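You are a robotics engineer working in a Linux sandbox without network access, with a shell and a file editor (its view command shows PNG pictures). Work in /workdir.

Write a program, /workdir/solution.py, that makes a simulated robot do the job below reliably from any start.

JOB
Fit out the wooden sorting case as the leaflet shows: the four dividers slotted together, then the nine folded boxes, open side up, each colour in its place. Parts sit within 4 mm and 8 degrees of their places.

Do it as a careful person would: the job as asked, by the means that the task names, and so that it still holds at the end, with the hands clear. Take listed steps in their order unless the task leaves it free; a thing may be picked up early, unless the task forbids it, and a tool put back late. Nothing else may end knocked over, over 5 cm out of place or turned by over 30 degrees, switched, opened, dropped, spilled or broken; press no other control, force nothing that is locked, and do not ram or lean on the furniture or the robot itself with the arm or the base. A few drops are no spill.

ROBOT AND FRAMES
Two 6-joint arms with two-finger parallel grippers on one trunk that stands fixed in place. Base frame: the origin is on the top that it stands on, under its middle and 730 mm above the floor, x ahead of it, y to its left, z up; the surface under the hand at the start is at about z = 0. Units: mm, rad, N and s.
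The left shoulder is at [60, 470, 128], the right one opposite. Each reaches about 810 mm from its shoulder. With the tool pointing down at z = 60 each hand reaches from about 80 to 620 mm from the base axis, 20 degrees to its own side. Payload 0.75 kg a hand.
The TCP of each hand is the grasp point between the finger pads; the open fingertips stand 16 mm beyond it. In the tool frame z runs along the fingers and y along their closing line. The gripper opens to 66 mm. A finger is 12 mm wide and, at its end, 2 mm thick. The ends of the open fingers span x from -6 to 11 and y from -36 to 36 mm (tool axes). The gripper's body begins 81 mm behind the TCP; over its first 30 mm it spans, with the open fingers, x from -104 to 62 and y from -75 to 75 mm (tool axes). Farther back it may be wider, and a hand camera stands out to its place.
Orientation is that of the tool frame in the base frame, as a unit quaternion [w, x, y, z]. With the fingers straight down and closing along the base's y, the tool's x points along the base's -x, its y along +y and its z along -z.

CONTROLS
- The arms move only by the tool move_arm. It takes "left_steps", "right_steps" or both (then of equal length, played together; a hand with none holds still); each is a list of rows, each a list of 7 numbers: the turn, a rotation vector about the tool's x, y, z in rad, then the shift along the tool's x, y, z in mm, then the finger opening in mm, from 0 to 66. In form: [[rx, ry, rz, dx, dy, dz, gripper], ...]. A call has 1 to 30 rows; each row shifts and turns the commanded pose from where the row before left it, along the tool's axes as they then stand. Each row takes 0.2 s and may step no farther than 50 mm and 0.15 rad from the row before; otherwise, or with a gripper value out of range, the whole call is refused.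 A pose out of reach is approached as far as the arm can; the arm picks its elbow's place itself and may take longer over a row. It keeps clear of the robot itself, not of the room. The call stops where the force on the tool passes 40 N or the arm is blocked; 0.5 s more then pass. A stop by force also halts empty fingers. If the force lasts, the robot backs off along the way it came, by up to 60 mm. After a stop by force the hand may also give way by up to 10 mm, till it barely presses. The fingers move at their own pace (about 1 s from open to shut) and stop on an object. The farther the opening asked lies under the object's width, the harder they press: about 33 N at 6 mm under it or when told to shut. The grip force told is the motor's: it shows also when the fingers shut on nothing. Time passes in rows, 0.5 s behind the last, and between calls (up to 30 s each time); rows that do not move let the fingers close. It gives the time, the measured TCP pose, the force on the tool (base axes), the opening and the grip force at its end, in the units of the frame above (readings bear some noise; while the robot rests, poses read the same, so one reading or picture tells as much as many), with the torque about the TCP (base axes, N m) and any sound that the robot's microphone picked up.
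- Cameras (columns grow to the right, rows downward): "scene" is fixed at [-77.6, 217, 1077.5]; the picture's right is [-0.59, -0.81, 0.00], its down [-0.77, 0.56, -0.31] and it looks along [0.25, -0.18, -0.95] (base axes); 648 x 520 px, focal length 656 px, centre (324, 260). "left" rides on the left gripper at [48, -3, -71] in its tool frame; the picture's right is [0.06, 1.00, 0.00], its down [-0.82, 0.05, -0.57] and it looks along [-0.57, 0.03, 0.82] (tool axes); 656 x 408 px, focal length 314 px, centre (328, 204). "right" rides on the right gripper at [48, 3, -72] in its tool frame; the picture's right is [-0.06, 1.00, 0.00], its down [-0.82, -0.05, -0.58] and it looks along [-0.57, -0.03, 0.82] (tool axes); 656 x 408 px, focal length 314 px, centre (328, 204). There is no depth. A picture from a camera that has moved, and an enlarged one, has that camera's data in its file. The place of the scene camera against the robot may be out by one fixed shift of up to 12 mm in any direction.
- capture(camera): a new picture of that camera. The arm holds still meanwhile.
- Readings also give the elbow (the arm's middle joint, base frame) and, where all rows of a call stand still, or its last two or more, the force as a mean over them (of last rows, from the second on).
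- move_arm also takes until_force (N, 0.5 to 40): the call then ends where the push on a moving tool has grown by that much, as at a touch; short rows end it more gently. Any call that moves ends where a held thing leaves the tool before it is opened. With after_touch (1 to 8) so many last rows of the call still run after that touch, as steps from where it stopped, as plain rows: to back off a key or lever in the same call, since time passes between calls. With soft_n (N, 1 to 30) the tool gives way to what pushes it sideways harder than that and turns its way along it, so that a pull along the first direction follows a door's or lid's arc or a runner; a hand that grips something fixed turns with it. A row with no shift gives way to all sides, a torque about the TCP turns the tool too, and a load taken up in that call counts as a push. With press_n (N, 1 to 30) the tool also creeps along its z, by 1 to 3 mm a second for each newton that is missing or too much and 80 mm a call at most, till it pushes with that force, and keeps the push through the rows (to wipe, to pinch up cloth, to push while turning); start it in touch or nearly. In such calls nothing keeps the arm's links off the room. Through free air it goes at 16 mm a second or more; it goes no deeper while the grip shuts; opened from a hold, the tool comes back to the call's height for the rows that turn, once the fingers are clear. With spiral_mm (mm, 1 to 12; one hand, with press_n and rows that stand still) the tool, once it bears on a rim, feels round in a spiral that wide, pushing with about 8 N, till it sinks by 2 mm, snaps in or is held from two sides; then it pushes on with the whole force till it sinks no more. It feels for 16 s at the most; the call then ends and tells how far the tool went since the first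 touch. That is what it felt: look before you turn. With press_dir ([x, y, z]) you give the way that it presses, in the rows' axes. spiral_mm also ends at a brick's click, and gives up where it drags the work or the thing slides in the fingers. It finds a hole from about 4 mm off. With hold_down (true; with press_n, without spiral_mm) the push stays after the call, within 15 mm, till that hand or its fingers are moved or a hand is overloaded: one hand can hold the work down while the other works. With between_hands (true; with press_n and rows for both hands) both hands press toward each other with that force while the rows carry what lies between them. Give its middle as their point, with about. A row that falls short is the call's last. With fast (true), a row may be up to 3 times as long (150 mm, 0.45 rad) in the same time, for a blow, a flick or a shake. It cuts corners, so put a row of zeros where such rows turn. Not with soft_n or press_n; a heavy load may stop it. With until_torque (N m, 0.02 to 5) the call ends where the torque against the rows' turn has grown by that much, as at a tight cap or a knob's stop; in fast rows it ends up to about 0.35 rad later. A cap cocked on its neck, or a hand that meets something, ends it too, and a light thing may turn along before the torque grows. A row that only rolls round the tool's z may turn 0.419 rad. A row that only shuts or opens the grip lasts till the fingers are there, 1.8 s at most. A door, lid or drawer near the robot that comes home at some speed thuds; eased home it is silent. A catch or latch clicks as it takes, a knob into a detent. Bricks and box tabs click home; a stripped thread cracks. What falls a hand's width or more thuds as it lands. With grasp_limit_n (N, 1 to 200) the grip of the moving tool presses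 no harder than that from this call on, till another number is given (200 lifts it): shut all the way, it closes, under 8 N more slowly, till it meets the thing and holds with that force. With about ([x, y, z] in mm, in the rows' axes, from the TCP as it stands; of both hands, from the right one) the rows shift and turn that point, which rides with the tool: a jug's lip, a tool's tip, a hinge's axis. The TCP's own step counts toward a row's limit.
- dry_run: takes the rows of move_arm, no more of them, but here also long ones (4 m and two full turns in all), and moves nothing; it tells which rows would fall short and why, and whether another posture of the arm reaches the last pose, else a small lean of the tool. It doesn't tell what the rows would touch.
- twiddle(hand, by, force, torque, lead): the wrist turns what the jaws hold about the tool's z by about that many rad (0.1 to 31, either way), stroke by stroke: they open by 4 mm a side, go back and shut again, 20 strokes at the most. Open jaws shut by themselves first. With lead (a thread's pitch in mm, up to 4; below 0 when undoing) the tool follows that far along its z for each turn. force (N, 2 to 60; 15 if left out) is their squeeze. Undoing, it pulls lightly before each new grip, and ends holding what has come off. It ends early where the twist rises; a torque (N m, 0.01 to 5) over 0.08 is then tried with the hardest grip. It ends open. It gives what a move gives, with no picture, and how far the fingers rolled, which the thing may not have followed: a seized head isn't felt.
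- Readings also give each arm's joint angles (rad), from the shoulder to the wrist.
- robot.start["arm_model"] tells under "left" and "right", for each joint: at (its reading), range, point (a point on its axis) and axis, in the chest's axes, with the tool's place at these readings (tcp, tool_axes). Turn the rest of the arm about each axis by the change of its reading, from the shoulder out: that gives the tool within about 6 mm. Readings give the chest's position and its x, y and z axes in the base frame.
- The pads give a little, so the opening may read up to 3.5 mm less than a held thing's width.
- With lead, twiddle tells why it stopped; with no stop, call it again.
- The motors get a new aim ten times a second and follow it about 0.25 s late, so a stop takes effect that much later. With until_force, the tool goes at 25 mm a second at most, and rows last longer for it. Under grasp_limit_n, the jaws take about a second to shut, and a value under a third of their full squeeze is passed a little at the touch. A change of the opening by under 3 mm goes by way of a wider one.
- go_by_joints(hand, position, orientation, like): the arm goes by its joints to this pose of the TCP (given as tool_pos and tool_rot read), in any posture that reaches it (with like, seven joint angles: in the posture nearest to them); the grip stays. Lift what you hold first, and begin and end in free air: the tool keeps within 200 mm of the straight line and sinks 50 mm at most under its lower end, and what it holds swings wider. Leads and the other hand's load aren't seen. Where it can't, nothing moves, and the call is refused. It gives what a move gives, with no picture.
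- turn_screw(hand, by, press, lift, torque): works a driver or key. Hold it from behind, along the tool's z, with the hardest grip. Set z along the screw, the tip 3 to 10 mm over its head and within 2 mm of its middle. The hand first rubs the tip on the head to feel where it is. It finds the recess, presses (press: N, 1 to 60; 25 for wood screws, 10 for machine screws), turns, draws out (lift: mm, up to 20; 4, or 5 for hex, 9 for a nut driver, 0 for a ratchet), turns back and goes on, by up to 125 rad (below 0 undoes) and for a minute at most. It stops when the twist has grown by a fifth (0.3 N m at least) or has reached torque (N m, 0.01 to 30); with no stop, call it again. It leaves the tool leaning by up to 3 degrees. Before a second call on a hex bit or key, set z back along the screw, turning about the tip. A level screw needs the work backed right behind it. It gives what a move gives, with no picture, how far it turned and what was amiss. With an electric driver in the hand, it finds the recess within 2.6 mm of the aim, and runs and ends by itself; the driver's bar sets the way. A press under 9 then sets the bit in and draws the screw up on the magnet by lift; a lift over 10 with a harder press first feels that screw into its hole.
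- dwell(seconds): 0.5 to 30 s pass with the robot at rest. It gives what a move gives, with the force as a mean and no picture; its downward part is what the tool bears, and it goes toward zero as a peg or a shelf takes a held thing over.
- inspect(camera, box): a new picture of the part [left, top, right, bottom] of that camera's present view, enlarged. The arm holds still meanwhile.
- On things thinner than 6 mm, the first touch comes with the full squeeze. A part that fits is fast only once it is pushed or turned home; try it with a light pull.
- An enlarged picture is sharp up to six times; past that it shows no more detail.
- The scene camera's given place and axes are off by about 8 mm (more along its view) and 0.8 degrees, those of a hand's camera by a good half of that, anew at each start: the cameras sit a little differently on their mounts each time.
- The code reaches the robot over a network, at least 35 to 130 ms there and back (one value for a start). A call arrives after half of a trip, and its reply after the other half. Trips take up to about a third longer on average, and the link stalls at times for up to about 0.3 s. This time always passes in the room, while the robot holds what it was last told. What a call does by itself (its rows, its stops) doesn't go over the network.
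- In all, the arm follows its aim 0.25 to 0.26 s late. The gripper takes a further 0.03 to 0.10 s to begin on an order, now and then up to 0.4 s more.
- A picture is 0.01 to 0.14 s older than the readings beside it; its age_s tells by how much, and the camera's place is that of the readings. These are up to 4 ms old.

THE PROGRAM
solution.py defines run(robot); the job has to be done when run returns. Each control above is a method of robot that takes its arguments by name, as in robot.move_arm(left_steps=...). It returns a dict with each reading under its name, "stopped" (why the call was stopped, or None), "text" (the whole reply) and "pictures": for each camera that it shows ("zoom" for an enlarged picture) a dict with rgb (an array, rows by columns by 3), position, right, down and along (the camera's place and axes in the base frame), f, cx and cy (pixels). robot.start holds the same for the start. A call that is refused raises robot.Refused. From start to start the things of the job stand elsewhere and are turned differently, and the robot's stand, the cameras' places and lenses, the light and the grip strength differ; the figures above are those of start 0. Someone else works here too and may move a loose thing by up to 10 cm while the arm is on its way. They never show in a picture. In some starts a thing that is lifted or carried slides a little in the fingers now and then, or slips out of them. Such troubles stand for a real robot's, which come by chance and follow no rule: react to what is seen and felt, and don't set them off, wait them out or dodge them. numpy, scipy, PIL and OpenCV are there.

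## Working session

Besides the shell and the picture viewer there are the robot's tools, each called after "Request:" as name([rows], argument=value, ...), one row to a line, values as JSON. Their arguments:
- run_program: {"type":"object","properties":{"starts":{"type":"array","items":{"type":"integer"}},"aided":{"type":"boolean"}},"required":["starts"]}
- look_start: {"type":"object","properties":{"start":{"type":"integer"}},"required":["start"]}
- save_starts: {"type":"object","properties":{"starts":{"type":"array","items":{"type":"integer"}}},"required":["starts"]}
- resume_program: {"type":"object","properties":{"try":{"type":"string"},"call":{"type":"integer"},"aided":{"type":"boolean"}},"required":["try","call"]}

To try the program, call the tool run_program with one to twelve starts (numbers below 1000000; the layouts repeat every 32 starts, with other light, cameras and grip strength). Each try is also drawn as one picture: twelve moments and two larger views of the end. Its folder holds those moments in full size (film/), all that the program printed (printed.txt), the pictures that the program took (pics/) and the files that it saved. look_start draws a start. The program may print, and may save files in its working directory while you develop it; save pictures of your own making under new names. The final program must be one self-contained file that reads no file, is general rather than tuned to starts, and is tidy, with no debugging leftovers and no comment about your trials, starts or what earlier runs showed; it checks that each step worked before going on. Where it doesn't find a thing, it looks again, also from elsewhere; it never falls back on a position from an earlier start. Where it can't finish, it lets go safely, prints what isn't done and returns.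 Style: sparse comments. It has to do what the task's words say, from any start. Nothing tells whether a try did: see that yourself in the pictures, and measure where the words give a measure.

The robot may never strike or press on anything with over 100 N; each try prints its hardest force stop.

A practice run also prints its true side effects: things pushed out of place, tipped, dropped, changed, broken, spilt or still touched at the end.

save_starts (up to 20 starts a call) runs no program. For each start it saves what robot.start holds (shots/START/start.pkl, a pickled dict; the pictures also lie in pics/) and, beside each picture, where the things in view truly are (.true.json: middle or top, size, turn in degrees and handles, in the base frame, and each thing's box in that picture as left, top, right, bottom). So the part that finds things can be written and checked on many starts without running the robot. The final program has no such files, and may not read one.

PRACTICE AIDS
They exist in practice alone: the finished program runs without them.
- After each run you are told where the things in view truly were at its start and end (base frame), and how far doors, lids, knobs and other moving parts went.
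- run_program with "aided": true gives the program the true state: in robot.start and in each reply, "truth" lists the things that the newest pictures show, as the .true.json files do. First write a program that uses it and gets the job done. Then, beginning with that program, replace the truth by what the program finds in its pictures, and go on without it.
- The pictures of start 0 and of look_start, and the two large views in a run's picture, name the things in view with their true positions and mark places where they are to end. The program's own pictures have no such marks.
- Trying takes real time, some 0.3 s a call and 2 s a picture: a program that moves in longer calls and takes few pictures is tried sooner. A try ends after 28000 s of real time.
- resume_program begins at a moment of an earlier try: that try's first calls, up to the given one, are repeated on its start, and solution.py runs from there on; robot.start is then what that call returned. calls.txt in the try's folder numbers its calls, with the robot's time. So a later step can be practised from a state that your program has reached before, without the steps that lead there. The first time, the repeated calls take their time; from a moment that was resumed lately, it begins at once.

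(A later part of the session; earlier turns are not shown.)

```bash
cd /workdir && ls && wc -l src/*.py && cat src/10_geom.py src/20_shapes.py src/30_arm.py
```

```text
build.py
data.py
dbg
ex
lib.py
m.py
mont.py
o.png
o1.png
o2.png
pics
plot.py
rect.py
runs
shots
solution.py
src
src_old1
src_old2
src_old3
start0
tab.py
tr.sh
v
   131 src/10_geom.py
   159 src/20_shapes.py
   198 src/30_arm.py
    78 src/40_view.py
    55 src/42_colour.py
   242 src/44_fit.py
   197 src/60_world.py
    68 src/65_calib.py
   427 src/70_eyes.py
   243 src/80_hands.py
   338 src/90_job.py
  2136 total
"""Fits out the rainbow sorting case: two dark dividers, two white ones, then nine boxes, row by row.

The arms are first calibrated on the case. Every part is then found by its colour and measured by
fitting its edges in the hand cameras' pictures. Units: mm and rad, in the base frame.
"""
import collections
import contextlib
import copy
import functools
import itertools

import cv2
import numpy as np
from scipy.spatial.transform import Rotation

UP = np.array([0.0, 0.0, 1.0])
DOWN = np.diag([-1.0, 1.0, -1.0])
DEG = np.pi / 180


class Trouble(Exception):
    """A step did not work."""


# ---------------------------------------------------------------- poses

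def rot(v):
    return cv2.Rodrigues(np.asarray(v, float))[0]


def rotvec(R):
    return Rotation.from_matrix(R).as_rotvec()


def rot_x(a):
    c, s = np.cos(a), np.sin(a)
    return np.array([[1, 0, 0], [0, c, -s], [0, s, c]])


def rot_y(a):
    c, s = np.cos(a), np.sin(a)
    return np.array([[c, 0, s], [0, 1, 0], [-s, 0, c]])


def rot_z(a):
    c, s = np.cos(a), np.sin(a)
    return np.array([[c, -s, 0], [s, c, 0], [0, 0, 1]])


def norm(v):
    return np.linalg.norm(v, axis=-1)


def unit(v):
    v = np.asarray(v, float)
    return v / np.maximum(norm(v), 1e-12)[..., None]


def squared_to(R, direction):
    """A frame turned by as little as it takes to lay one of its axes along a direction."""
    axis = max([*R.T, *-R.T], key=lambda v: v @ direction)
    return rot(unit(np.cross(axis, direction)) * np.arccos(min(axis @ direction, 1))) @ R


def wrap(a, period=2 * np.pi):
    return (a + period / 2) % period - period / 2


def ramp(x, low, high):
    return np.clip((x - low) / (high - low), 0, 1)


class Pose:
    def __init__(self, p=(0, 0, 0), R=np.eye(3)):
        self.p, self.R = np.array(p, float), np.array(R, float)

    def __matmul__(self, other):
        if isinstance(other, Pose):
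            return Pose(self.p + self.R @ other.p, self.R @ other.R)
        return np.asarray(other, float) @ self.R.T + self.p

    def inv(self):
        return Pose(-self.p @ self.R, self.R.T)

    def shifted(self, d):
        return Pose(self.p + d, self.R)

    def raised(self, height):
        return self.shifted(UP * height)

    def nudged(self, twist):
        return Pose(self.p + twist[:3], rot(twist[3:]) @ self.R)

    def minus(self, other):
        return np.r_[self.p - other.p, rotvec(self.R @ other.R.T)]

    @property
    def yaw(self):
        return np.arctan2(self.R[1, 0], self.R[0, 0])


def is_near(a, b, distance, degrees):
    off = a.minus(b)
    return norm(off[:3]) < distance and norm(off[3:]) < degrees * DEG


def level(x, y, z, yaw):
    return Pose((x, y, z), rot_z(yaw))


def corners(solid):
    return np.array(list(itertools.product(*np.transpose(solid))), float)


def lattice(solid, step):
    axes = [np.linspace(a, b, int(np.ceil((b - a) / step)) + 1) for a, b in np.transpose(solid)]
    return np.stack(np.meshgrid(*axes, indexing="ij"), -1).reshape(-1, 3)


def gaps(points, solids):
    """Signed distance of each point from the nearest of some axis-aligned solids."""
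    d = np.abs(points[:, None] - solids.mean(1)) - (solids[:, 1] - solids[:, 0]) / 2
    return (norm(np.maximum(d, 0)) + np.minimum(d.max(2), 0)).min(1)


def entries(origin, rays, solids, shrink=0.0):
    """How far along each ray it first enters one of some axis-aligned solids (inf if never)."""
    rays = np.where(np.abs(rays) < 1e-9, 1e-9, rays)[:, None]
    a, b = (solids[:, 0] + shrink - origin) / rays, (solids[:, 1] - shrink - origin) / rays
    near, far = np.minimum(a, b).max(2), np.maximum(a, b).min(2)
    return np.where((near < far) & (far > 0), near, np.inf).min(1)


# ---------------------------------------------------------------- the things and their shapes

LAYOUT = (("red", "orange", "yellow"), ("green", "teal", "blue"), ("purple", "pink", "white"))
MAT_TOP = 9.0
CASE_HALF, CASE_INNER, CASE_RIM, CASE_FLOOR = 100.0, 90.0, 22.0, 6.0
GROOVE_AT, GROOVE_WIDTH = 30.67, 5.0
GROOVE_DEPTH = {"dark": 7.0, "white": 4.0}
STRIP_LENGTH = {"dark": 193.0, "white": 187.0}
STRIP_THICK, STRIP_HIGH = 4.0, 16.0
BOX_WIDE, BOX_HIGH = 53.0, 27.0
LEAFLET_WIDE, LEAFLET_LONG, LEAFLET_SLOPE = 420.0, 297.0, 60 * DEG
TABLE = ((-80, 680), (-640, 660))


def sample_edges(edges, step):
    points, directions = [np.zeros((0, 3))], [np.zeros((0, 3))]
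    for a, b in edges:
        count = max(1, round(norm(b - a) / step))
        points.append(a + (b - a) * (np.arange(count)[:, None] + 0.5) / count)
        directions.append(np.tile(unit(b - a), (count, 1)))
    return np.vstack(points), np.vstack(directions)


class Shape:
    """In a thing's own frame: edges to look for (true within rough mm), solids that block the view,
    the bulk to keep clear of, and core points that show its colour."""

    def __init__(self, colour, edges, solids, bulk=None, core=None, rough=0.0):
        self.colour, self.core, self.rough = colour, core, rough
        self.edges, self.solids = np.array(edges, float), np.array(solids, float)
        self.bounds = np.array([self.solids[:, 0].min(0), self.solids[:, 1].max(0)])
        self.bulk = self.bounds[None] if bulk is None else np.array(bulk, float)

    @functools.lru_cache(None)
    def samples(self, step):
        return sample_edges(self.edges, step)

    def silhouette(self, eye, step):
        """Points and directions along the outline of the bounds, as seen from an eye."""
        middle, half = self.bounds.mean(0), (self.bounds[1] - self.bounds[0]) / 2
        edges = []
        for axis, a, b in itertools.product(range(3), (-1, 1), (-1, 1)):
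            signs = np.roll([0, a, b], axis)
            if np.sum(signs * (eye - middle) > half * np.abs(signs)) == 1:
                edges.append([middle + half * (signs + end * np.eye(3)[axis]) for end in (-1, 1)])
        return sample_edges(edges, step)


class Thing:
    def __init__(self, name, shape, pose=None):
        self.name, self.shape, self.pose = name, shape, pose
        self.kind = name.split()[-1]

    def at(self, pose):
        moved = copy.copy(self)
        moved.pose = pose
        return moved

    def gaps(self, points):
        return gaps(self.pose.inv() @ points, self.shape.bulk)

    def corners(self):
        return self.pose @ corners(self.shape.bounds)

    def outline(self, step=12):
        return self.pose @ lattice(self.shape.bounds, step)


def block(solid, pose=Pose()):
    return Thing("block", Shape(None, [], [solid]), pose)


def chain(points):
    return list(zip(points, points[1:]))


def four_sides(side):
    """Turns the edges and solids that side(k) gives for the +x side to each side k of a square."""
    edges, solids = [], []
    for k in range(4):
        R = rot_z(k * np.pi / 2)
        its_edges, its_solids = side(k)
        edges += [np.array(e) @ R.T for e in its_edges]
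        solids += [np.sort(np.array(s) @ R.T, axis=0) for s in its_solids]
    return edges, solids


def case_shape(colour="wood", more_edges=()):
    """The deep grooves lie on the x axis' ends; the origin is under the middle."""
    o, i, top = CASE_HALF, CASE_INNER, CASE_RIM
    cuts = [g + s * GROOVE_WIDTH / 2 for g in (-GROOVE_AT, GROOVE_AT) for s in (-1, 1)]

    def side(k):
        back = i + GROOVE_DEPTH["white" if k % 2 else "dark"]
        rim = [(i, -i)]
        for a, b in (cuts[:2], cuts[2:]):
            rim += [(i, a), (back, a), (back, b), (i, b)]
        edges = chain([(x, y, top) for x, y in rim + [(i, i)]])
        edges += chain([(o, -o, top), (o, o, top), (o, o, 0), (o, -o, 0)])
        spans = zip([-i] + cuts[1::2], cuts[::2] + [i])
        return edges, [((back, -o, 0), (o, o, top)), ((i, i, 0), (o, o, top))] + \
            [((i, a, 0), (o, b, top)) for a, b in spans]

    edges, solids = four_sides(side)
    floor = [((-o, -o, 0), (o, o, CASE_FLOOR))]
    walls = four_sides(lambda k: ([], [((i, -o, 0), (o, o, top))]))[1]
    core = [rot_z(k * np.pi / 2) @ (95, y, top) for k in range(4) for y in (-85, -60, -10, 10, 60, 85)]
    return Shape(colour, [*edges, *more_edges], solids + floor, walls + floor, np.array(core),
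                 0.3 if more_edges else 0.0)


def strip_shape(colour):
    """A divider along x about its middle, z up as it is to stand: dark notches up, white ones down."""
    end, t, h, w = STRIP_LENGTH[colour] / 2, STRIP_THICK / 2, STRIP_HIGH / 2, GROOVE_WIDTH / 2
    notch = h if colour == "dark" else -h
    rim = [(-end, -notch), (-end, notch)]
    for g in (-GROOVE_AT, GROOVE_AT):
        rim += [(g - w - 1.5, notch), (g - w, notch * 0.8), (g - w, 0), (g + w, 0), (g + w, notch * 0.8),
                (g + w + 1.5, notch)]
    rim += [(end, notch), (end, -notch), (-end, -notch)]
    edges = [e for y in (-t, t) for e in chain([(x, y, z) for x, z in rim])]
    edges += [((x, -t, z), (x, t, z)) for x in (-end, end) for z in (-h, h)]
    cuts = [-end, -GROOVE_AT - w, -GROOVE_AT + w, GROOVE_AT - w, GROOVE_AT + w, end]
    solids = [((a, -t, -h), (b, t, h)) for a, b in zip(cuts[::2], cuts[1::2])]
    return Shape(colour, edges, solids + [((-end, -t, min(0, -notch)), (end, t, max(0, -notch)))],
                 core=lattice(((5 - end, 0, h - 1), (end - 5, 0, h - 1)), 5))


def box_shape(colour):
    """An open box about its middle, the open side toward +z."""
    o, i, h = BOX_WIDE / 2, BOX_WIDE / 2 - 0.8, BOX_HIGH / 2
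    outside = chain([(o, -o, h), (o, o, h), (o, o, -h), (o, -o, -h)])
    inside = chain([(i, i, h), (i, i, 1 - h), (i, -i, 1 - h)])
    edges, solids = four_sides(lambda k: (outside + inside, [((i, -o, -h), (o, o, h))]))
    return Shape(colour, edges, solids + [((-o, -o, -h), (o, o, 1 - h))],
                 core=lattice(((-22, -22, 0), (22, 22, 10)), 11), rough=0.4)


def mat_shape():
    x, y = 267.5, 355.0
    ring = [(-x, -y), (x, -y), (x, y), (-x, y), (-x, -y)]
    edges = [e for z in (0, MAT_TOP) for e in chain([(a, b, z) for a, b in ring])]
    return Shape("mat", edges, [((-x, -y, 0), (x, y, MAT_TOP))], rough=0.5)


def leaflet_shape():
    """The sheet, with x up its slope from the middle of its lower edge."""
    x, y = LEAFLET_LONG, LEAFLET_WIDE / 2
    return Shape("white", chain([(x, -y, 0), (0, -y, 0), (0, y, 0), (x, y, 0)]), [((0, -y, -2), (x, y, 0))],
                 [((0, -y, -150), (x, y, 0))], rough=0.5)


def fingers_shape(width):
    """The outline of both fingers as the hand's own camera sees it, in the tool frame."""
    lines = np.array([((8.75, 2.58, 14.75), (14.27, 15.04, -13.17)), ((6.88, -0.04, 17.07), (-0.14, -0.1, 17.0)),
                      ((-2.26, 0.06, 15.27), (-14.05, 3.34, -17.43))]) + (0, width / 2, 0)
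    return Shape(None, np.vstack([lines, lines * (1, -1, 1)]), [((0, 0, 30), (1, 1, 31))])


# ---------------------------------------------------------------- the arms

UPPER_ARM, FOREARM, HAND = np.array([59.55, 0.0, 300.0]), 300.0, 199.7
JOINT_RANGE = np.array([[-2.6, 2.6], [-1.2, 1.19], [0.33, 2.8], [-1.7, 1.7], [0.2, 2.12], [-2.95, 2.95]])
CAMERA_MOUNT = {"left": Pose((47.6, -2.65, -71.0), rot(np.array([-28.08, -26.42, 83.62]) * DEG)),
                "right": Pose((47.45, 3.0, -70.9), rot(np.array([-26.86, -28.49, 90.2]) * DEG))}
OPEN = 66.0
FINGERTIP = np.array([3.4, 0.0, 17.0])
# Convex pieces of the +y finger when shut, and the rest of the hand, in the tool frame.
FINGER_PIECES = (np.array([(x, y, 17) for x in (-1.7, 8.4) for y in (0, 2)] +
                          [(x, y, -42) for x in (-22.5, 20.5) for y in (5, 27.5)]),
                 np.array([(x, y, z) for x, z in ((-22, -42), (22, -40), (33, -52), (33, -68), (-24, -81), (24, -81))
                           for y in (5.5, 28)]))
HAND_SOLIDS = np.array([((-28, -75, -111), (32, 75, -81)), ((-104, -32, -160), (0, 32, -85)),
                        ((34, -14, -95), (62, 14, -58)), ((-32, -32, -225), (32, 32, -111))], float)
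HAND_POINTS = np.vstack([lattice(s, 40) for s in HAND_SOLIDS])
FOREARM_RING = 35 * np.vstack([np.eye(3), -np.eye(3)])
ELBOW_POINTS = lattice(((-32, -35, 320), (60, 35, 320)), 100)
BULKY_POINTS = len(HAND_POINTS) + 8 * len(FOREARM_RING) + len(ELBOW_POINTS)
BACK_OFF = np.array([0.015, -0.035, -0.03, 0.015, 0.045, 0.015])


def finger_pieces(width):
    return [(piece + (0, width / 2, 0)) * (1, s, 1) for s in (-1, 1) for piece in FINGER_PIECES]


@functools.lru_cache(None)
def finger_points(width):
    tip, root = (np.vstack([ring, (ring[:2] + ring[2:]) / 2]) for ring in np.split(FINGER_PIECES[0], 2))
    points = np.vstack([tip + (root - tip) * s for s in (0, 0.1, 0.2, 0.35, 0.5, 0.75)] + [FINGER_PIECES[1]])
    return np.vstack([(points + (0, width / 2, 0)) * (1, s, 1) for s in (-1, 1)])


class Arm:
    """One arm. Its true pose follows from the joints' readings and the errors found by calibration."""

    def __init__(self, robot, side):
        model = robot.start["arm_model"][side]
        self.robot, self.side = robot, side
        self.shoulder = np.round(np.add(robot.start["chest position"], model["point"][1]))
        turn = np.sign(model["axis"][0][2])
        self.signs = np.array([turn, 1, 1, turn, 1, turn])
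        self.base, self.offsets, self.mount, self.doubt = Pose(), np.zeros(6), CAMERA_MOUNT[side], 0.08
        self.gains = np.ones(3)
        self.held, self.hold, self.busy = None, None, False
        self.read(robot.start)
        self.aim, self.aim_known = self.q.copy(), False
        self.grip = OPEN

    def links(self, q):
        """The joints' points and axes, and the tool's pose."""
        base = rot_z(q[0])
        upper = base @ rot_y(q[1])
        fore = upper @ rot_y(q[2])
        rolled = fore @ rot_z(q[3])
        R = rolled @ rot_y(q[4]) @ rot_z(q[5])
        elbow = self.shoulder + upper @ UPPER_ARM
        wrist = elbow + fore[:, 2] * FOREARM
        return (np.array([self.shoulder, self.shoulder, elbow, wrist, wrist, wrist]),
                np.array([UP, base[:, 1], base[:, 1], fore[:, 2], rolled[:, 1], R[:, 2]]),
                Pose(wrist + R[:, 2] * HAND, R))

    def tool(self, q):
        return self.links(q)[2]

    def jacobian(self, q, point):
        points, axes, _ = self.links(q)
        return np.vstack([np.cross(axes, point - points).T, axes.T])

    def solve(self, pose):
        w = pose.p - pose.R[:, 2] * HAND - self.shoulder
        upper, slant = norm(UPPER_ARM), np.arctan2(UPPER_ARM[0], UPPER_ARM[2])
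        bend = np.arccos(np.clip((w @ w - upper ** 2 - FOREARM ** 2) / (2 * upper * FOREARM), -1, 1))
        q1, q3 = np.arctan2(w[1], w[0]), bend + slant
        q2 = (np.arctan2(np.hypot(w[0], w[1]), w[2]) - slant
              - np.arctan2(FOREARM * np.sin(bend), upper + FOREARM * np.cos(bend)))
        M = (rot_z(q1) @ rot_y(q2 + q3)).T @ pose.R
        return np.array([q1, q2, q3, np.arctan2(M[1, 2], M[0, 2]), np.arccos(np.clip(M[2, 2], -1, 1)),
                         np.arctan2(M[2, 1], -M[2, 0])])

    def joints_for(self, pose):
        """The readings at which the tool is truly at this pose, or None if it is out of reach."""
        q = self.solve(self.base.inv() @ pose) - self.offsets
        return q if np.all((q > JOINT_RANGE[:, 0]) & (q < JOINT_RANGE[:, 1])) else None

    def true(self, q):
        return self.base @ self.tool(q + self.offsets)

    @property
    def pose(self):
        return self.true(self.q)

    def read(self, reply):
        """Blends the rounded joint angles with the rounded tool pose."""
        q = np.array(reply[self.side + "_joint angles"])[[0, 1, 3, 4, 5, 6]] * self.signs
        w, x, y, z = reply[self.side + "_tool_rot"]
        told = Pose(reply[self.side + "_tool_pos"], Rotation.from_quat([x, y, z, w]).as_matrix())
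        tool = self.tool(q)
        weight = 1 / np.array([0.12, 0.12, 0.12, 7e-4, 7e-4, 7e-4])
        A = np.vstack([self.jacobian(q, tool.p) * weight[:, None], np.eye(6) / 6e-4])
        self.q = q + np.linalg.lstsq(A, np.r_[told.minus(tool) * weight, np.zeros(6)], rcond=None)[0]
        self.width = reply[self.side + "_width"]
        if self.held:
            self.held.pose = self.pose @ self.hold

    def aim_for(self, q, way=0.0):
        """The aim that holds the joints at q against their sag, and against friction in the way they move."""
        reach = norm((self.tool(q).p - self.shoulder)[:2])
        sag = np.array([0, 5.3e-5 * (reach - 100), 0.008, 0.001, -0.001, 0])
        friction = np.array([0.002, 2.3e-5 * (reach + 85), 0.008, 0.002, 0.005, 0.002])
        return q - sag + friction * np.clip(way / 0.002, -1, 1)

    def resync(self):
        """Makes the commanded pose known again; for free air only."""
        aim = self.aim_for(self.q)
        pose = self.tool(aim)
        x, y, z, w = Rotation.from_matrix(pose.R).as_quat()
        try:
            reply = self.robot.go_by_joints(hand=self.side, position=pose.p.tolist(),
                                            orientation=[float(v) for v in (w, x, y, z)],
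                                            like=np.insert(self.q * self.signs, 2, 0).tolist())
        except self.robot.Refused:
            return
        self.aim, self.aim_known = aim, not reply["stopped"]
        self.read(reply)

    def rows(self, a, b):
        """Rows that lead from one joint aim to another."""
        for count in itertools.count(int(np.abs(b - a).max() / 0.2) + 1):
            poses = [self.tool(a + (b - a) * k / count) for k in range(count + 1)]
            steps = [p.inv() @ q for p, q in chain(poses)]
            rows = np.array([[*rotvec(step.R), *step.p, self.grip] for step in steps])
            if norm(rows[:, :3]).max() < 0.145 and norm(rows[:, 3:6]).max() < 48:
                return rows.tolist()

    def send(self, aims, **options):
        """Runs through joint aims, a row or more each; tells why it stopped early, if it did."""
        rows = [row for a, b in chain([self.aim] + aims) for row in self.rows(a, b)]
        self.aim, stopped = aims[-1], None
        while rows and not stopped:
            try:
                reply = self.robot.move_arm(**{self.side + "_steps": rows[:30]}, **options)
                self.read(reply)
                rows, stopped = rows[30:], reply["stopped"]
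            except self.robot.Refused as refusal:
                stopped = str(refusal)
        miss = self.tool(self.q).minus(self.tool(self.aim))
        if not stopped and (norm(miss[:3]) > 40 or norm(miss[3:]) > 0.15):
            stopped = "it fell short"
        if stopped:
            self.aim, self.aim_known = self.aim_for(self.q), False
        return stopped

    def play(self, path):
        return self.send([self.aim_for(b, b - a) for a, b in chain([self.q] + path)])

    def set_grip(self, width, **options):
        self.grip = width
        return self.send([self.aim], **options)

    def line(self, start, goal, step):
        """Joint readings along a straight line of the tool, or None if a part is out of reach."""
        twist = goal.minus(start)
        count = int(max(norm(twist[:3]) / step, norm(twist[3:]) / 0.12)) + 1
        path = [self.joints_for(start.nudged(twist * (k + 1) / count)) for k in range(count)]
        if any(q is None for q in path):
            return None
        return path if np.abs(np.diff([self.solve(self.base.inv() @ start)] + path, axis=0)).max() < 0.7 else None

    def body(self, q, width, laden):
        """Points on what is held, the fingers, the hand, the forearm and the elbow."""
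        q = q + self.offsets
        joints, _, tool = self.links(q)
        elbow = Pose(self.shoulder, rot_z(q[0]) @ rot_y(q[1])) @ ELBOW_POINTS
        forearm = joints[2] + np.linspace(0, 1, 8)[:, None, None] * (joints[3] - joints[2]) + FOREARM_RING
        points = [finger_points(round(width)), HAND_POINTS]
        if self.held and laden:
            points.insert(0, self.hold @ lattice(self.held.shape.bounds, 14))
        return self.base @ np.vstack([tool @ np.vstack(points), forearm.reshape(-1, 3), elbow])

    def limbs(self):
        """The arm as blocks, without its fingers."""
        q = self.q + self.offsets
        joints = self.links(q)[0]
        upper = rot_z(q[0]) @ rot_y(q[1])
        return [block(((-35, -55, -30), (95, 55, 335)), self.base @ Pose(self.shoulder, upper)),
                block(((-42, -42, -40), (42, 42, 325)), self.base @ Pose(joints[2], upper @ rot_y(q[2])))] + \
            [block(solid, self.pose) for solid in HAND_SOLIDS]

    def fingers(self):
        """The fingers as blocks that taper in steps."""
        half, blocks = self.width / 2, []
        for x, thick, z0, z1 in ((8, 7, 4, 17), (13, 13, -14, 4), (19, 19, -30, -14), (30, 28, -81, -30)):
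            blocks += [block(((3 - x, min(s * half, s * (half + thick)), z0), (3 + x, max(s * half, s * (half + thick)), z1)),
                             self.pose) for s in (-1, 1)]
        return blocks
```

```bash
cd /workdir && cat src/40_view.py src/42_colour.py src/44_fit.py
```

```text
# ---------------------------------------------------------------- pictures

HAND_LENS, HAND_PICTURE = (313.9, 328.0, 204.0), (408, 656)


def clip_near(points, near=4.0):
    """The vertices of a convex piece (camera frame) once all behind the near plane is cut off."""
    front, back = points[points[:, 2] >= near], points[points[:, 2] < near]
    cuts = [a + (b - a) * (a[2] - near) / (a[2] - b[2]) for a in front for b in back]
    return np.vstack([front] + cuts)


class Camera:
    """A pinhole camera with a mask of what the robot's own parts leave free."""

    def __init__(self, pose, lens, size):
        self.pose, self.f, self.centre, self.size = pose, lens[0], np.array(lens[1:]), size
        self.free = np.ones(size, np.uint8)

    def project(self, points):
        d = (points - self.pose.p) @ self.pose.R
        return self.centre + self.f * d[..., :2] / np.maximum(d[..., 2:], 1e-3), d[..., 2]

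    def rays(self, uv):
        return np.concatenate([(uv - self.centre) / self.f, np.ones_like(uv[..., :1])], -1) @ self.pose.R.T

    def on_plane(self, uv, z):
        rays = self.rays(np.asarray(uv, float))
        return self.pose.p + rays * ((z - self.pose.p[2]) / np.minimum(rays[..., 2:], -1e-3))

    def cover(self, piece, margin=0):
        """The pixels of a convex piece."""
        mask = np.zeros(self.size, np.uint8)
        d = clip_near((piece - self.pose.p) @ self.pose.R)
        if len(d):
            uv = np.clip(self.centre + self.f * d[:, :2] / d[:, 2:], -3e4, 3e4)
            hull = cv2.convexHull(np.round(uv - 0.5).astype(np.int32))
            cv2.fillConvexPoly(mask, hull, 1)
            if margin:
                cv2.polylines(mask, [hull], True, 1, 2 * int(margin))
        return mask

    def hide(self, pieces, margin):
        for piece in pieces:
            self.free &= 1 - self.cover(piece, margin)

    def sees(self, points, blockers=()):
        uv, depth = self.project(points)
        seen = (depth > 15) & np.all((uv > 2) & (uv < np.array(self.size[::-1]) - 2), axis=1)
        seen[seen] = self.free[uv[seen, 1].astype(int), uv[seen, 0].astype(int)] > 0
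        for thing in blockers:
            local = thing.pose.inv()
            origin = local @ self.pose.p
            rays = local @ points[seen] - origin
            near = entries(origin, rays, thing.shape.bounds[None]) < 1
            if near.any():
                near[near] = entries(origin, rays[near], thing.shape.solids, 0.25) < 1
                seen[seen] = ~near
        return seen


def told_pose(picture):
    u, _, vt = np.linalg.svd(np.column_stack([picture["right"], picture["down"], picture["along"]]))
    return Pose(picture["position"], u @ vt)


def told_lens(picture):
    return picture["f"], picture["cx"], picture["cy"]


class Scene(Camera):
    """The fixed camera."""

    def __init__(self, picture):
        super().__init__(told_pose(picture), told_lens(picture), np.shape(picture["rgb"])[:2])
        self.side, self.gains = "scene", np.ones(3)


# Hue in degrees, saturation, and brightness against the mat's, once the mat has its true tint.
MAT_TINT = np.array([0.92, 1.0, 1.06])
GATES = {"red": [((-12, 11), (0.5, 2), (0.55, 9))],
         "orange": [((16, 40), (0.54, 2), (0.85, 9))],
         "yellow": [((42, 68), (0.55, 2), (0.65, 9))],
         "green": [((76, 118), (0.45, 2), (0.45, 9))],
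         "teal": [((152, 189), (0.32, 2), (0.55, 9))],
         "blue": [((198, 230), (0.48, 2), (0.5, 9))],
         "purple": [((246, 283), (0.28, 2), (0.45, 9))],
         "pink": [((303, 346), (0.28, 2), (0.7, 9))],
         "white": [(None, (-1, 0.135), (1.4, 9)), (None, (-1, 0.065), (0.65, 9)),
                   ((0, 60), (-1, 0.16), (0.65, 1.5))],
         "dark": [((-8, 27), (0.11, 0.61), (0.12, 1.45))],
         "wood": [((27, 66), (0.12, 0.57), (0.65, 9)), ((27, 66), (0.04, 0.3), (1.8, 9))],
         "mat": [((180, 236), (0.06, 0.26), (0.35, 1.5))]}


def between(x, limits, soft):
    return np.clip(np.minimum(x - limits[0], limits[1] - x) / (2 * soft) + 0.5, 0, 1)


def gate(hsv, hues, saturations, brightnesses):
    hue, saturation, brightness = hsv
    passed = between(saturation, saturations, 0.03) * between(brightness, brightnesses, 0.12)
    if hues:
        middle = (hues[0] + hues[1]) / 2
        passed *= between(wrap(hue - middle, 360) + middle, hues, 3)
    return passed


def balanced_hsv(rgb, gains):
    """A burnt-out channel counts as the brightest, and what colour is left there counts double."""
    balanced, burnt = (rgb * gains / 255).astype(np.float32), rgb > 248
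    balanced = np.where(burnt, balanced.max(2, keepdims=True), balanced)
    hue, saturation, value = cv2.split(cv2.cvtColor(balanced, cv2.COLOR_RGB2HSV))
    saturation += np.minimum(saturation, 0.09) * burnt.any(2)
    sparse = [plane[::4, ::4] for plane in (hue, saturation, value)]
    for colour, ratio in (("mat", 1.0), ("wood", 1.9)):
        found = sparse[2][gate(sparse, *GATES[colour][0][:2], (0.2, 9)) > 0.9]
        if len(found) > 400:
            return hue, saturation, value / np.percentile(found, 60) * ratio
    return hue, saturation, value / 0.43


def white_balance(views):
    """Gains that give the mat, the largest dull area in the middle of the table, its true tint."""
    points = lattice(((150, -250, MAT_TOP), (480, 350, MAT_TOP)), 6)
    pixels = np.vstack([view.sample(view.rgb, points) for view in views]) + 1
    tints = pixels / pixels[:, 1:2]
    tints = tints[(tints[:, 0] < 1.2 * tints[:, 2]) & (pixels[:, 1] > 45) & (pixels[:, 1] < 170)]
    tint = np.median(tints, 0)
    gains = MAT_TINT / np.median(tints[norm(tints - tint) < 0.06], 0)
    return gains / gains.mean()


class View(Camera):
    """A picture, taken by its owner, with the robot's limbs masked out."""

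    def __init__(self, owner, picture, limbs):
        self.owner, self.limbs, self.maps = owner, [limb.corners() for limb in limbs], {}
        self.rgb = cv2.GaussianBlur(np.asarray(picture["rgb"], np.float32), (0, 0), 0.7)
        super().__init__(owner.pose, told_lens(picture), self.rgb.shape[:2])
        self.place()

    def place(self):
        self.hide(self.limbs, self.f * 2 / self.pose.p[2])

    def moved(self, pose):
        view = copy.copy(self)
        view.pose = pose
        return view

    def hsv(self):
        return balanced_hsv(self.rgb, self.owner.gains)

    def like(self, colour):
        """How much each pixel looks like a colour, or like any of several that are named together."""
        if colour not in self.maps:
            gates = [limits for name in colour.split() for limits in GATES[name]]
            self.maps[colour] = np.max([gate(self.hsv, *limits) for limits in gates], 0).astype(np.float32)
        return self.maps[colour]

    def sample(self, image, points, blockers=()):
        """An image's values at those of some points that are in sight."""
        uv = self.project(points[self.sees(points, blockers)])[0]
        return self.values(image, uv[:, None])[:, 0] if len(uv) else image[:0, 0]

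    def values(self, image, uv, border=cv2.BORDER_REPLICATE):
        at = (uv - 0.5).astype(np.float32).reshape(len(uv), -1, 2)
        return cv2.remap(image, at, None, cv2.INTER_LINEAR, borderMode=border).reshape(uv.shape[:-1] + image.shape[2:])

    def profiles(self, image, uv, normal, steps, along):
        """The image across each edge point, averaged along the edge."""
        tangent = normal[:, ::-1] * (1, -1)
        at = uv[:, None, None] + normal[:, None, None] * steps[:, None, None] + tangent[:, None, None] * along[:, None]
        return self.values(image, at).mean(2)

    def nearest_edges(self, uv, normal, reach):
        """How far along each normal the likeliest edge lies, and how clear it is."""
        steps = np.arange(-reach - 1, reach + 1.01, 0.5)
        profile = self.profiles(self.rgb, uv, normal, steps, np.arange(-1.5, 2))
        slope = norm(profile[:, 2:] - profile[:, :-2])
        offset, height = peaks(slope, steps[1:-1], reach)
        return offset, ramp(height, 2.5, 14)

    def nearest_outline(self, colour, uv, normal, reach):
        """The same for where a colour ends, going outward."""
        steps = np.arange(-reach - 4, reach + 4.01)
        profile = self.profiles(self.like(colour), uv, normal, steps, np.array([-1.0, 1.0]))
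        free = self.values(self.free, uv[:, None] + normal[:, None] * steps[:, None], cv2.BORDER_CONSTANT)
        inside, outside = profile[:, :-6] + profile[:, 1:-5] + profile[:, 2:-4], \
            profile[:, 4:-2] + profile[:, 5:-1] + profile[:, 6:]
        offset, height = peaks(np.maximum(inside - outside, 0) / 3 * free[:, 6:] * free[:, :-6], steps[3:-3], reach)
        return offset, ramp(height, 0.15, 0.5)


class HandView(View):
    """A picture from a hand's camera, placed by the arm's present calibration."""

    def __init__(self, arm, picture, limbs):
        self.q, self.width = arm.solve(told_pose(picture) @ CAMERA_MOUNT[arm.side].inv()), arm.width
        super().__init__(arm, picture, limbs)

    def place(self):
        arm = self.owner
        tool = arm.true(self.q)
        self.pose, self.free = tool @ arm.mount, np.ones(self.size, np.uint8)
        self.hide([tool @ piece for piece in finger_pieces(self.width)], self.f * arm.doubt)
        self.hide(self.limbs, self.f * arm.doubt / 2)


def peaks(strength, steps, reach):
    a, b, c = strength[:, :-2], strength[:, 1:-1], strength[:, 2:]
    merit = np.where((b >= c) & (b > a), np.sqrt(b) * np.exp(-0.5 * (steps[1:-1] / reach) ** 2), 0)
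    best = np.arange(len(merit)), merit.argmax(1)
    share = 0.5 * (a - c)[best] / np.minimum((a - 2 * b + c)[best], -1e-6)
    return steps[1:-1][best[1]] + np.clip(share, -1, 1) * (steps[1] - steps[0]), b[best] * (merit[best] > 0)


# ---------------------------------------------------------------- fitting shapes to pictures

def sigmas(shift, turn):
    return np.r_[np.broadcast_to(shift, 3), np.broadcast_to(turn, 3) * DEG].astype(float)


FIXED, SLACK = sigmas(1e-3, 1e-4), sigmas(0.4, 0.08)


def measure(view, thing, reach, outline, blockers):
    """Edge points of a thing in a view: where they are, how they move the picture, how far off they show."""
    eye = thing.pose.inv() @ view.pose.p
    step = float(np.clip(np.round(5 * norm(eye) / view.f), 1, 8))
    points, directions = thing.shape.silhouette(eye, 1.5 * step) if outline else thing.shape.samples(step)
    points, directions = thing.pose @ points, directions @ thing.pose.R.T
    seen = view.sees(points, blockers if outline else [thing, *blockers])
    points, directions = points[seen], directions[seen]
    if not len(points):
        return points, points, np.zeros(0), np.zeros(0)
    scale = view.f / norm(eye)
    reach = max(3, round(reach * scale)) if outline else reach + round(thing.shape.rough * scale)
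    uv, depth = view.project(points)
    normal = unit(view.project(points + 0.1 * directions)[0] - uv)[:, ::-1] * (-1, 1)
    if outline:
        middle = view.project(thing.pose @ thing.shape.bounds.mean(0))[0]
        normal *= np.where(np.sum((uv - middle) * normal, 1) < 0, -1, 1)[:, None]
        offset, weight = view.nearest_outline(thing.shape.colour, uv, normal, reach)
    else:
        offset, weight = view.nearest_edges(uv, normal, reach)
    gradient = np.c_[view.f * normal, -np.sum(normal * (uv - view.centre), 1)] / depth[:, None] @ view.pose.R.T
    return points, gradient, offset, weight


class Match:
    """A thing's pose, and the cameras', adjusted till its edges lie on those in the pictures.

    spread is the doubt about the thing's pose along its own axes, slack that about each camera's.
    It is first drawn to the outline of its colour (reaches in mm), then to single edges (in pixels).
    """

    def __init__(self, thing, views, spread, slack=SLACK, blockers=(), outline=(), edges=(3, 2, 1.5)):
        self.thing, self.views, self.blockers = thing.at(thing.pose), list(views), blockers
        prior = np.diag(np.r_[spread, np.tile(slack, len(views))] ** -2.0)
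        x = np.zeros(len(prior))
        for reach, by_colour in [(r, True) for r in outline] + [(r, False) for r in edges]:
            J, offset, weight, pixels = self.linearise(reach, by_colour)
            scale = np.hypot(0.7, pixels * reach / 4) if by_colour else \
                np.hypot(max(reach / 4, 0.4), pixels * thing.shape.rough)
            change = np.zeros(len(x))
            for loose in (3, 2, 1, 1):
                trust = weight / (1 + ((offset - J @ change) / (loose * scale)) ** 2) / scale ** 2
                self.information = (J.T * trust) @ J
                change = np.linalg.solve(self.information + prior, (J.T * trust) @ offset - prior @ x)
            x += change
            self.thing.pose = thing.pose @ Pose(x[:3], rot(x[3:6]))
            self.views = [view.moved(view.pose.nudged(twist)) for view, twist in zip(views, x[6:].reshape(-1, 6))]
        self.pose, self.count = self.thing.pose, len(offset)
        self.hits = np.sqrt(weight) * np.exp(-0.5 * ((offset - J @ change) / (1.4 * scale)) ** 2)
        self.support, self.merit = self.hits.sum() / max(self.count, 1), np.sum(self.hits - 0.42)
        self.strain = x @ prior @ x
        self.doubt = np.sqrt(np.diag(np.linalg.inv(self.information + prior)))[:6]

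    def fill(self):
        """How much of the thing's visible body has its colour."""
        points = self.pose @ self.thing.shape.core
        shown = np.concatenate([view.sample(view.like(self.thing.shape.colour), points, self.blockers)
                                for view in self.views])
        return shown.sum() / max(len(shown), 1)

    def linearise(self, reach, outline):
        rows, pose = [], self.thing.pose
        for k, view in enumerate(self.views):
            points, gradient, offset, weight = measure(view, self.thing, reach, outline, self.blockers)
            J = np.zeros((len(points), 6 + 6 * len(self.views)))
            J[:, :6] = np.c_[gradient @ pose.R, np.cross(points - pose.p, gradient) @ pose.R]
            J[:, 6 * k + 6:6 * k + 12] = -np.c_[gradient, np.cross(points - view.pose.p, gradient)]
            rows.append((J, offset, weight, norm(gradient)))
        return (np.concatenate(column) for column in zip(*rows))


def from_above(view, image, z, step):
    """An image laid out on a level plane; returns it with the mask of what is seen and the grid."""
    x, y = (np.arange(low, high, step) for low, high in TABLE)
    grid = np.stack(np.broadcast_arrays(x[None], y[:, None], z), -1)
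    uv, depth = view.project(grid)
    uv = np.clip(uv, -1e4, 1e4)
    seen = view.values(view.free, uv, cv2.BORDER_CONSTANT) * (depth > 20) * (norm(grid - view.pose.p) < 3.2 * view.pose.p[2])
    return view.values(image, uv) * seen, seen.astype(np.float32), grid


def best_places(signs, grid, pattern, yaws, least, apart, count):
    """Where a map of +1 (the colour), -1 (not) and 0 (unseen) agrees best with a pattern, and how well."""
    step = grid[0, 1, 0] - grid[0, 0, 0]
    rows, columns = np.nonzero(signs > 0)
    if not len(rows):
        return []
    size, wanted, unwanted = pattern
    half = int(size / step)
    part = np.s_[max(rows.min() - half, 0):rows.max() + half, max(columns.min() - half, 0):columns.max() + half]
    signs, grid = signs[part].astype(np.float32), grid[part]
    across, along = np.mgrid[-half:half + 1, -half:half + 1] * step
    scores = []
    for yaw in yaws:
        x, y = along * np.cos(yaw) + across * np.sin(yaw), np.abs(across * np.cos(yaw) - along * np.sin(yaw))
        inside, outside = wanted(x, y), unwanted(x, y)
        kernel = (inside / inside.sum() - outside / outside.sum()).astype(np.float32)
        scores.append(cv2.filter2D(signs, -1, kernel, borderType=cv2.BORDER_CONSTANT))
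    best, which, places = np.max(scores, 0), np.argmax(scores, 0), []
    while len(places) < count and best.max() > least:
        at = np.unravel_index(best.argmax(), best.shape)
        place = level(*grid[at], yaws[which[at]])
        places.append(place)
        best[np.all(np.abs(place.inv() @ grid)[..., :2] < apart, axis=-1) & (np.abs(wrap(yaws[which] - place.yaw, np.pi)) < 0.3)
             | (norm(grid - place.p) < min(apart))] = 0
    return places


def within(x, y, long, wide):
    return (np.abs(x) < long) & (y < wide)


CASE_PATTERN = (175, lambda x, y: 1.4 * within(x, y, 100, 100) - within(x, y, 75, 75),
                lambda x, y: within(x, y, 124, 124) & ~within(x, y, 104, 104))
MAT_PATTERN = (490, lambda x, y: within(x, y, 262, 350) & ~within(x - 40, y, 262, 310),
               lambda x, y: within(x + 50, y, 262, 400) & ~within(x, y, 273, 360))
LEAFLET_PATTERN = (260, lambda x, y: within(x - 20, y, 16, 200),
                   lambda x, y: within(x + 14, y, 10, 210) | within(x - 10, np.abs(y - 240), 20, 20))
BOX_PATTERN = (66, lambda x, y: within(x, y, 25, 25), lambda x, y: within(x, y, 46, 46) & ~within(x, y, 38, 38))
STRIP_PATTERN = (116, lambda x, y: within(x, y, 92, 2.6),
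                 lambda x, y: within(x, np.abs(y - 17), 92, 1.4) | within(np.abs(x) - 106, y, 8, 4))


def guesses(view, thing, z, hidden=()):
    """Level poses at height z where a view shows something of this thing's colour and size."""
    pattern, step, yaws, least, apart, count = {
        "case": (CASE_PATTERN, 5.0, np.arange(0, 90, 5), 0.55, (45, 45), 3),
        "box": (BOX_PATTERN, 3.0, np.arange(0, 90, 15), 0.75, (30, 30), 3),
        "divider": (STRIP_PATTERN, 2.5, np.arange(0, 180, 3), 0.55, (110, 9), 4)}[thing.kind]
    image = view.like(thing.shape.colour).copy()
    for other in hidden:
        image *= 1 - view.cover(other.corners(), 1 if other.kind != "leaflet" else 5)
    found, seen, grid = from_above(view, image, z, step)
    if thing.kind == "divider":
        found = cv2.dilate(found, np.ones((2, 2))) * seen
    return best_places(2 * found - seen, grid, pattern, yaws * DEG, least, apart, count)


def fused_place(views, colour, z, pattern):
    """The best place of a large pattern, square to the robot or nearly, in all views together."""
    maps = [from_above(view, view.like(colour), z, 6.0) for view in views]
    found, seen = (np.sum([m[k] for m in maps], 0) for k in (0, 1))
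    places = best_places((2 * found - seen) / np.maximum(seen, 1), maps[0][2], pattern, np.arange(-24, 25, 2) * DEG,
                         0.5, (50, 50), 1)
    return places[0] if places else None
```

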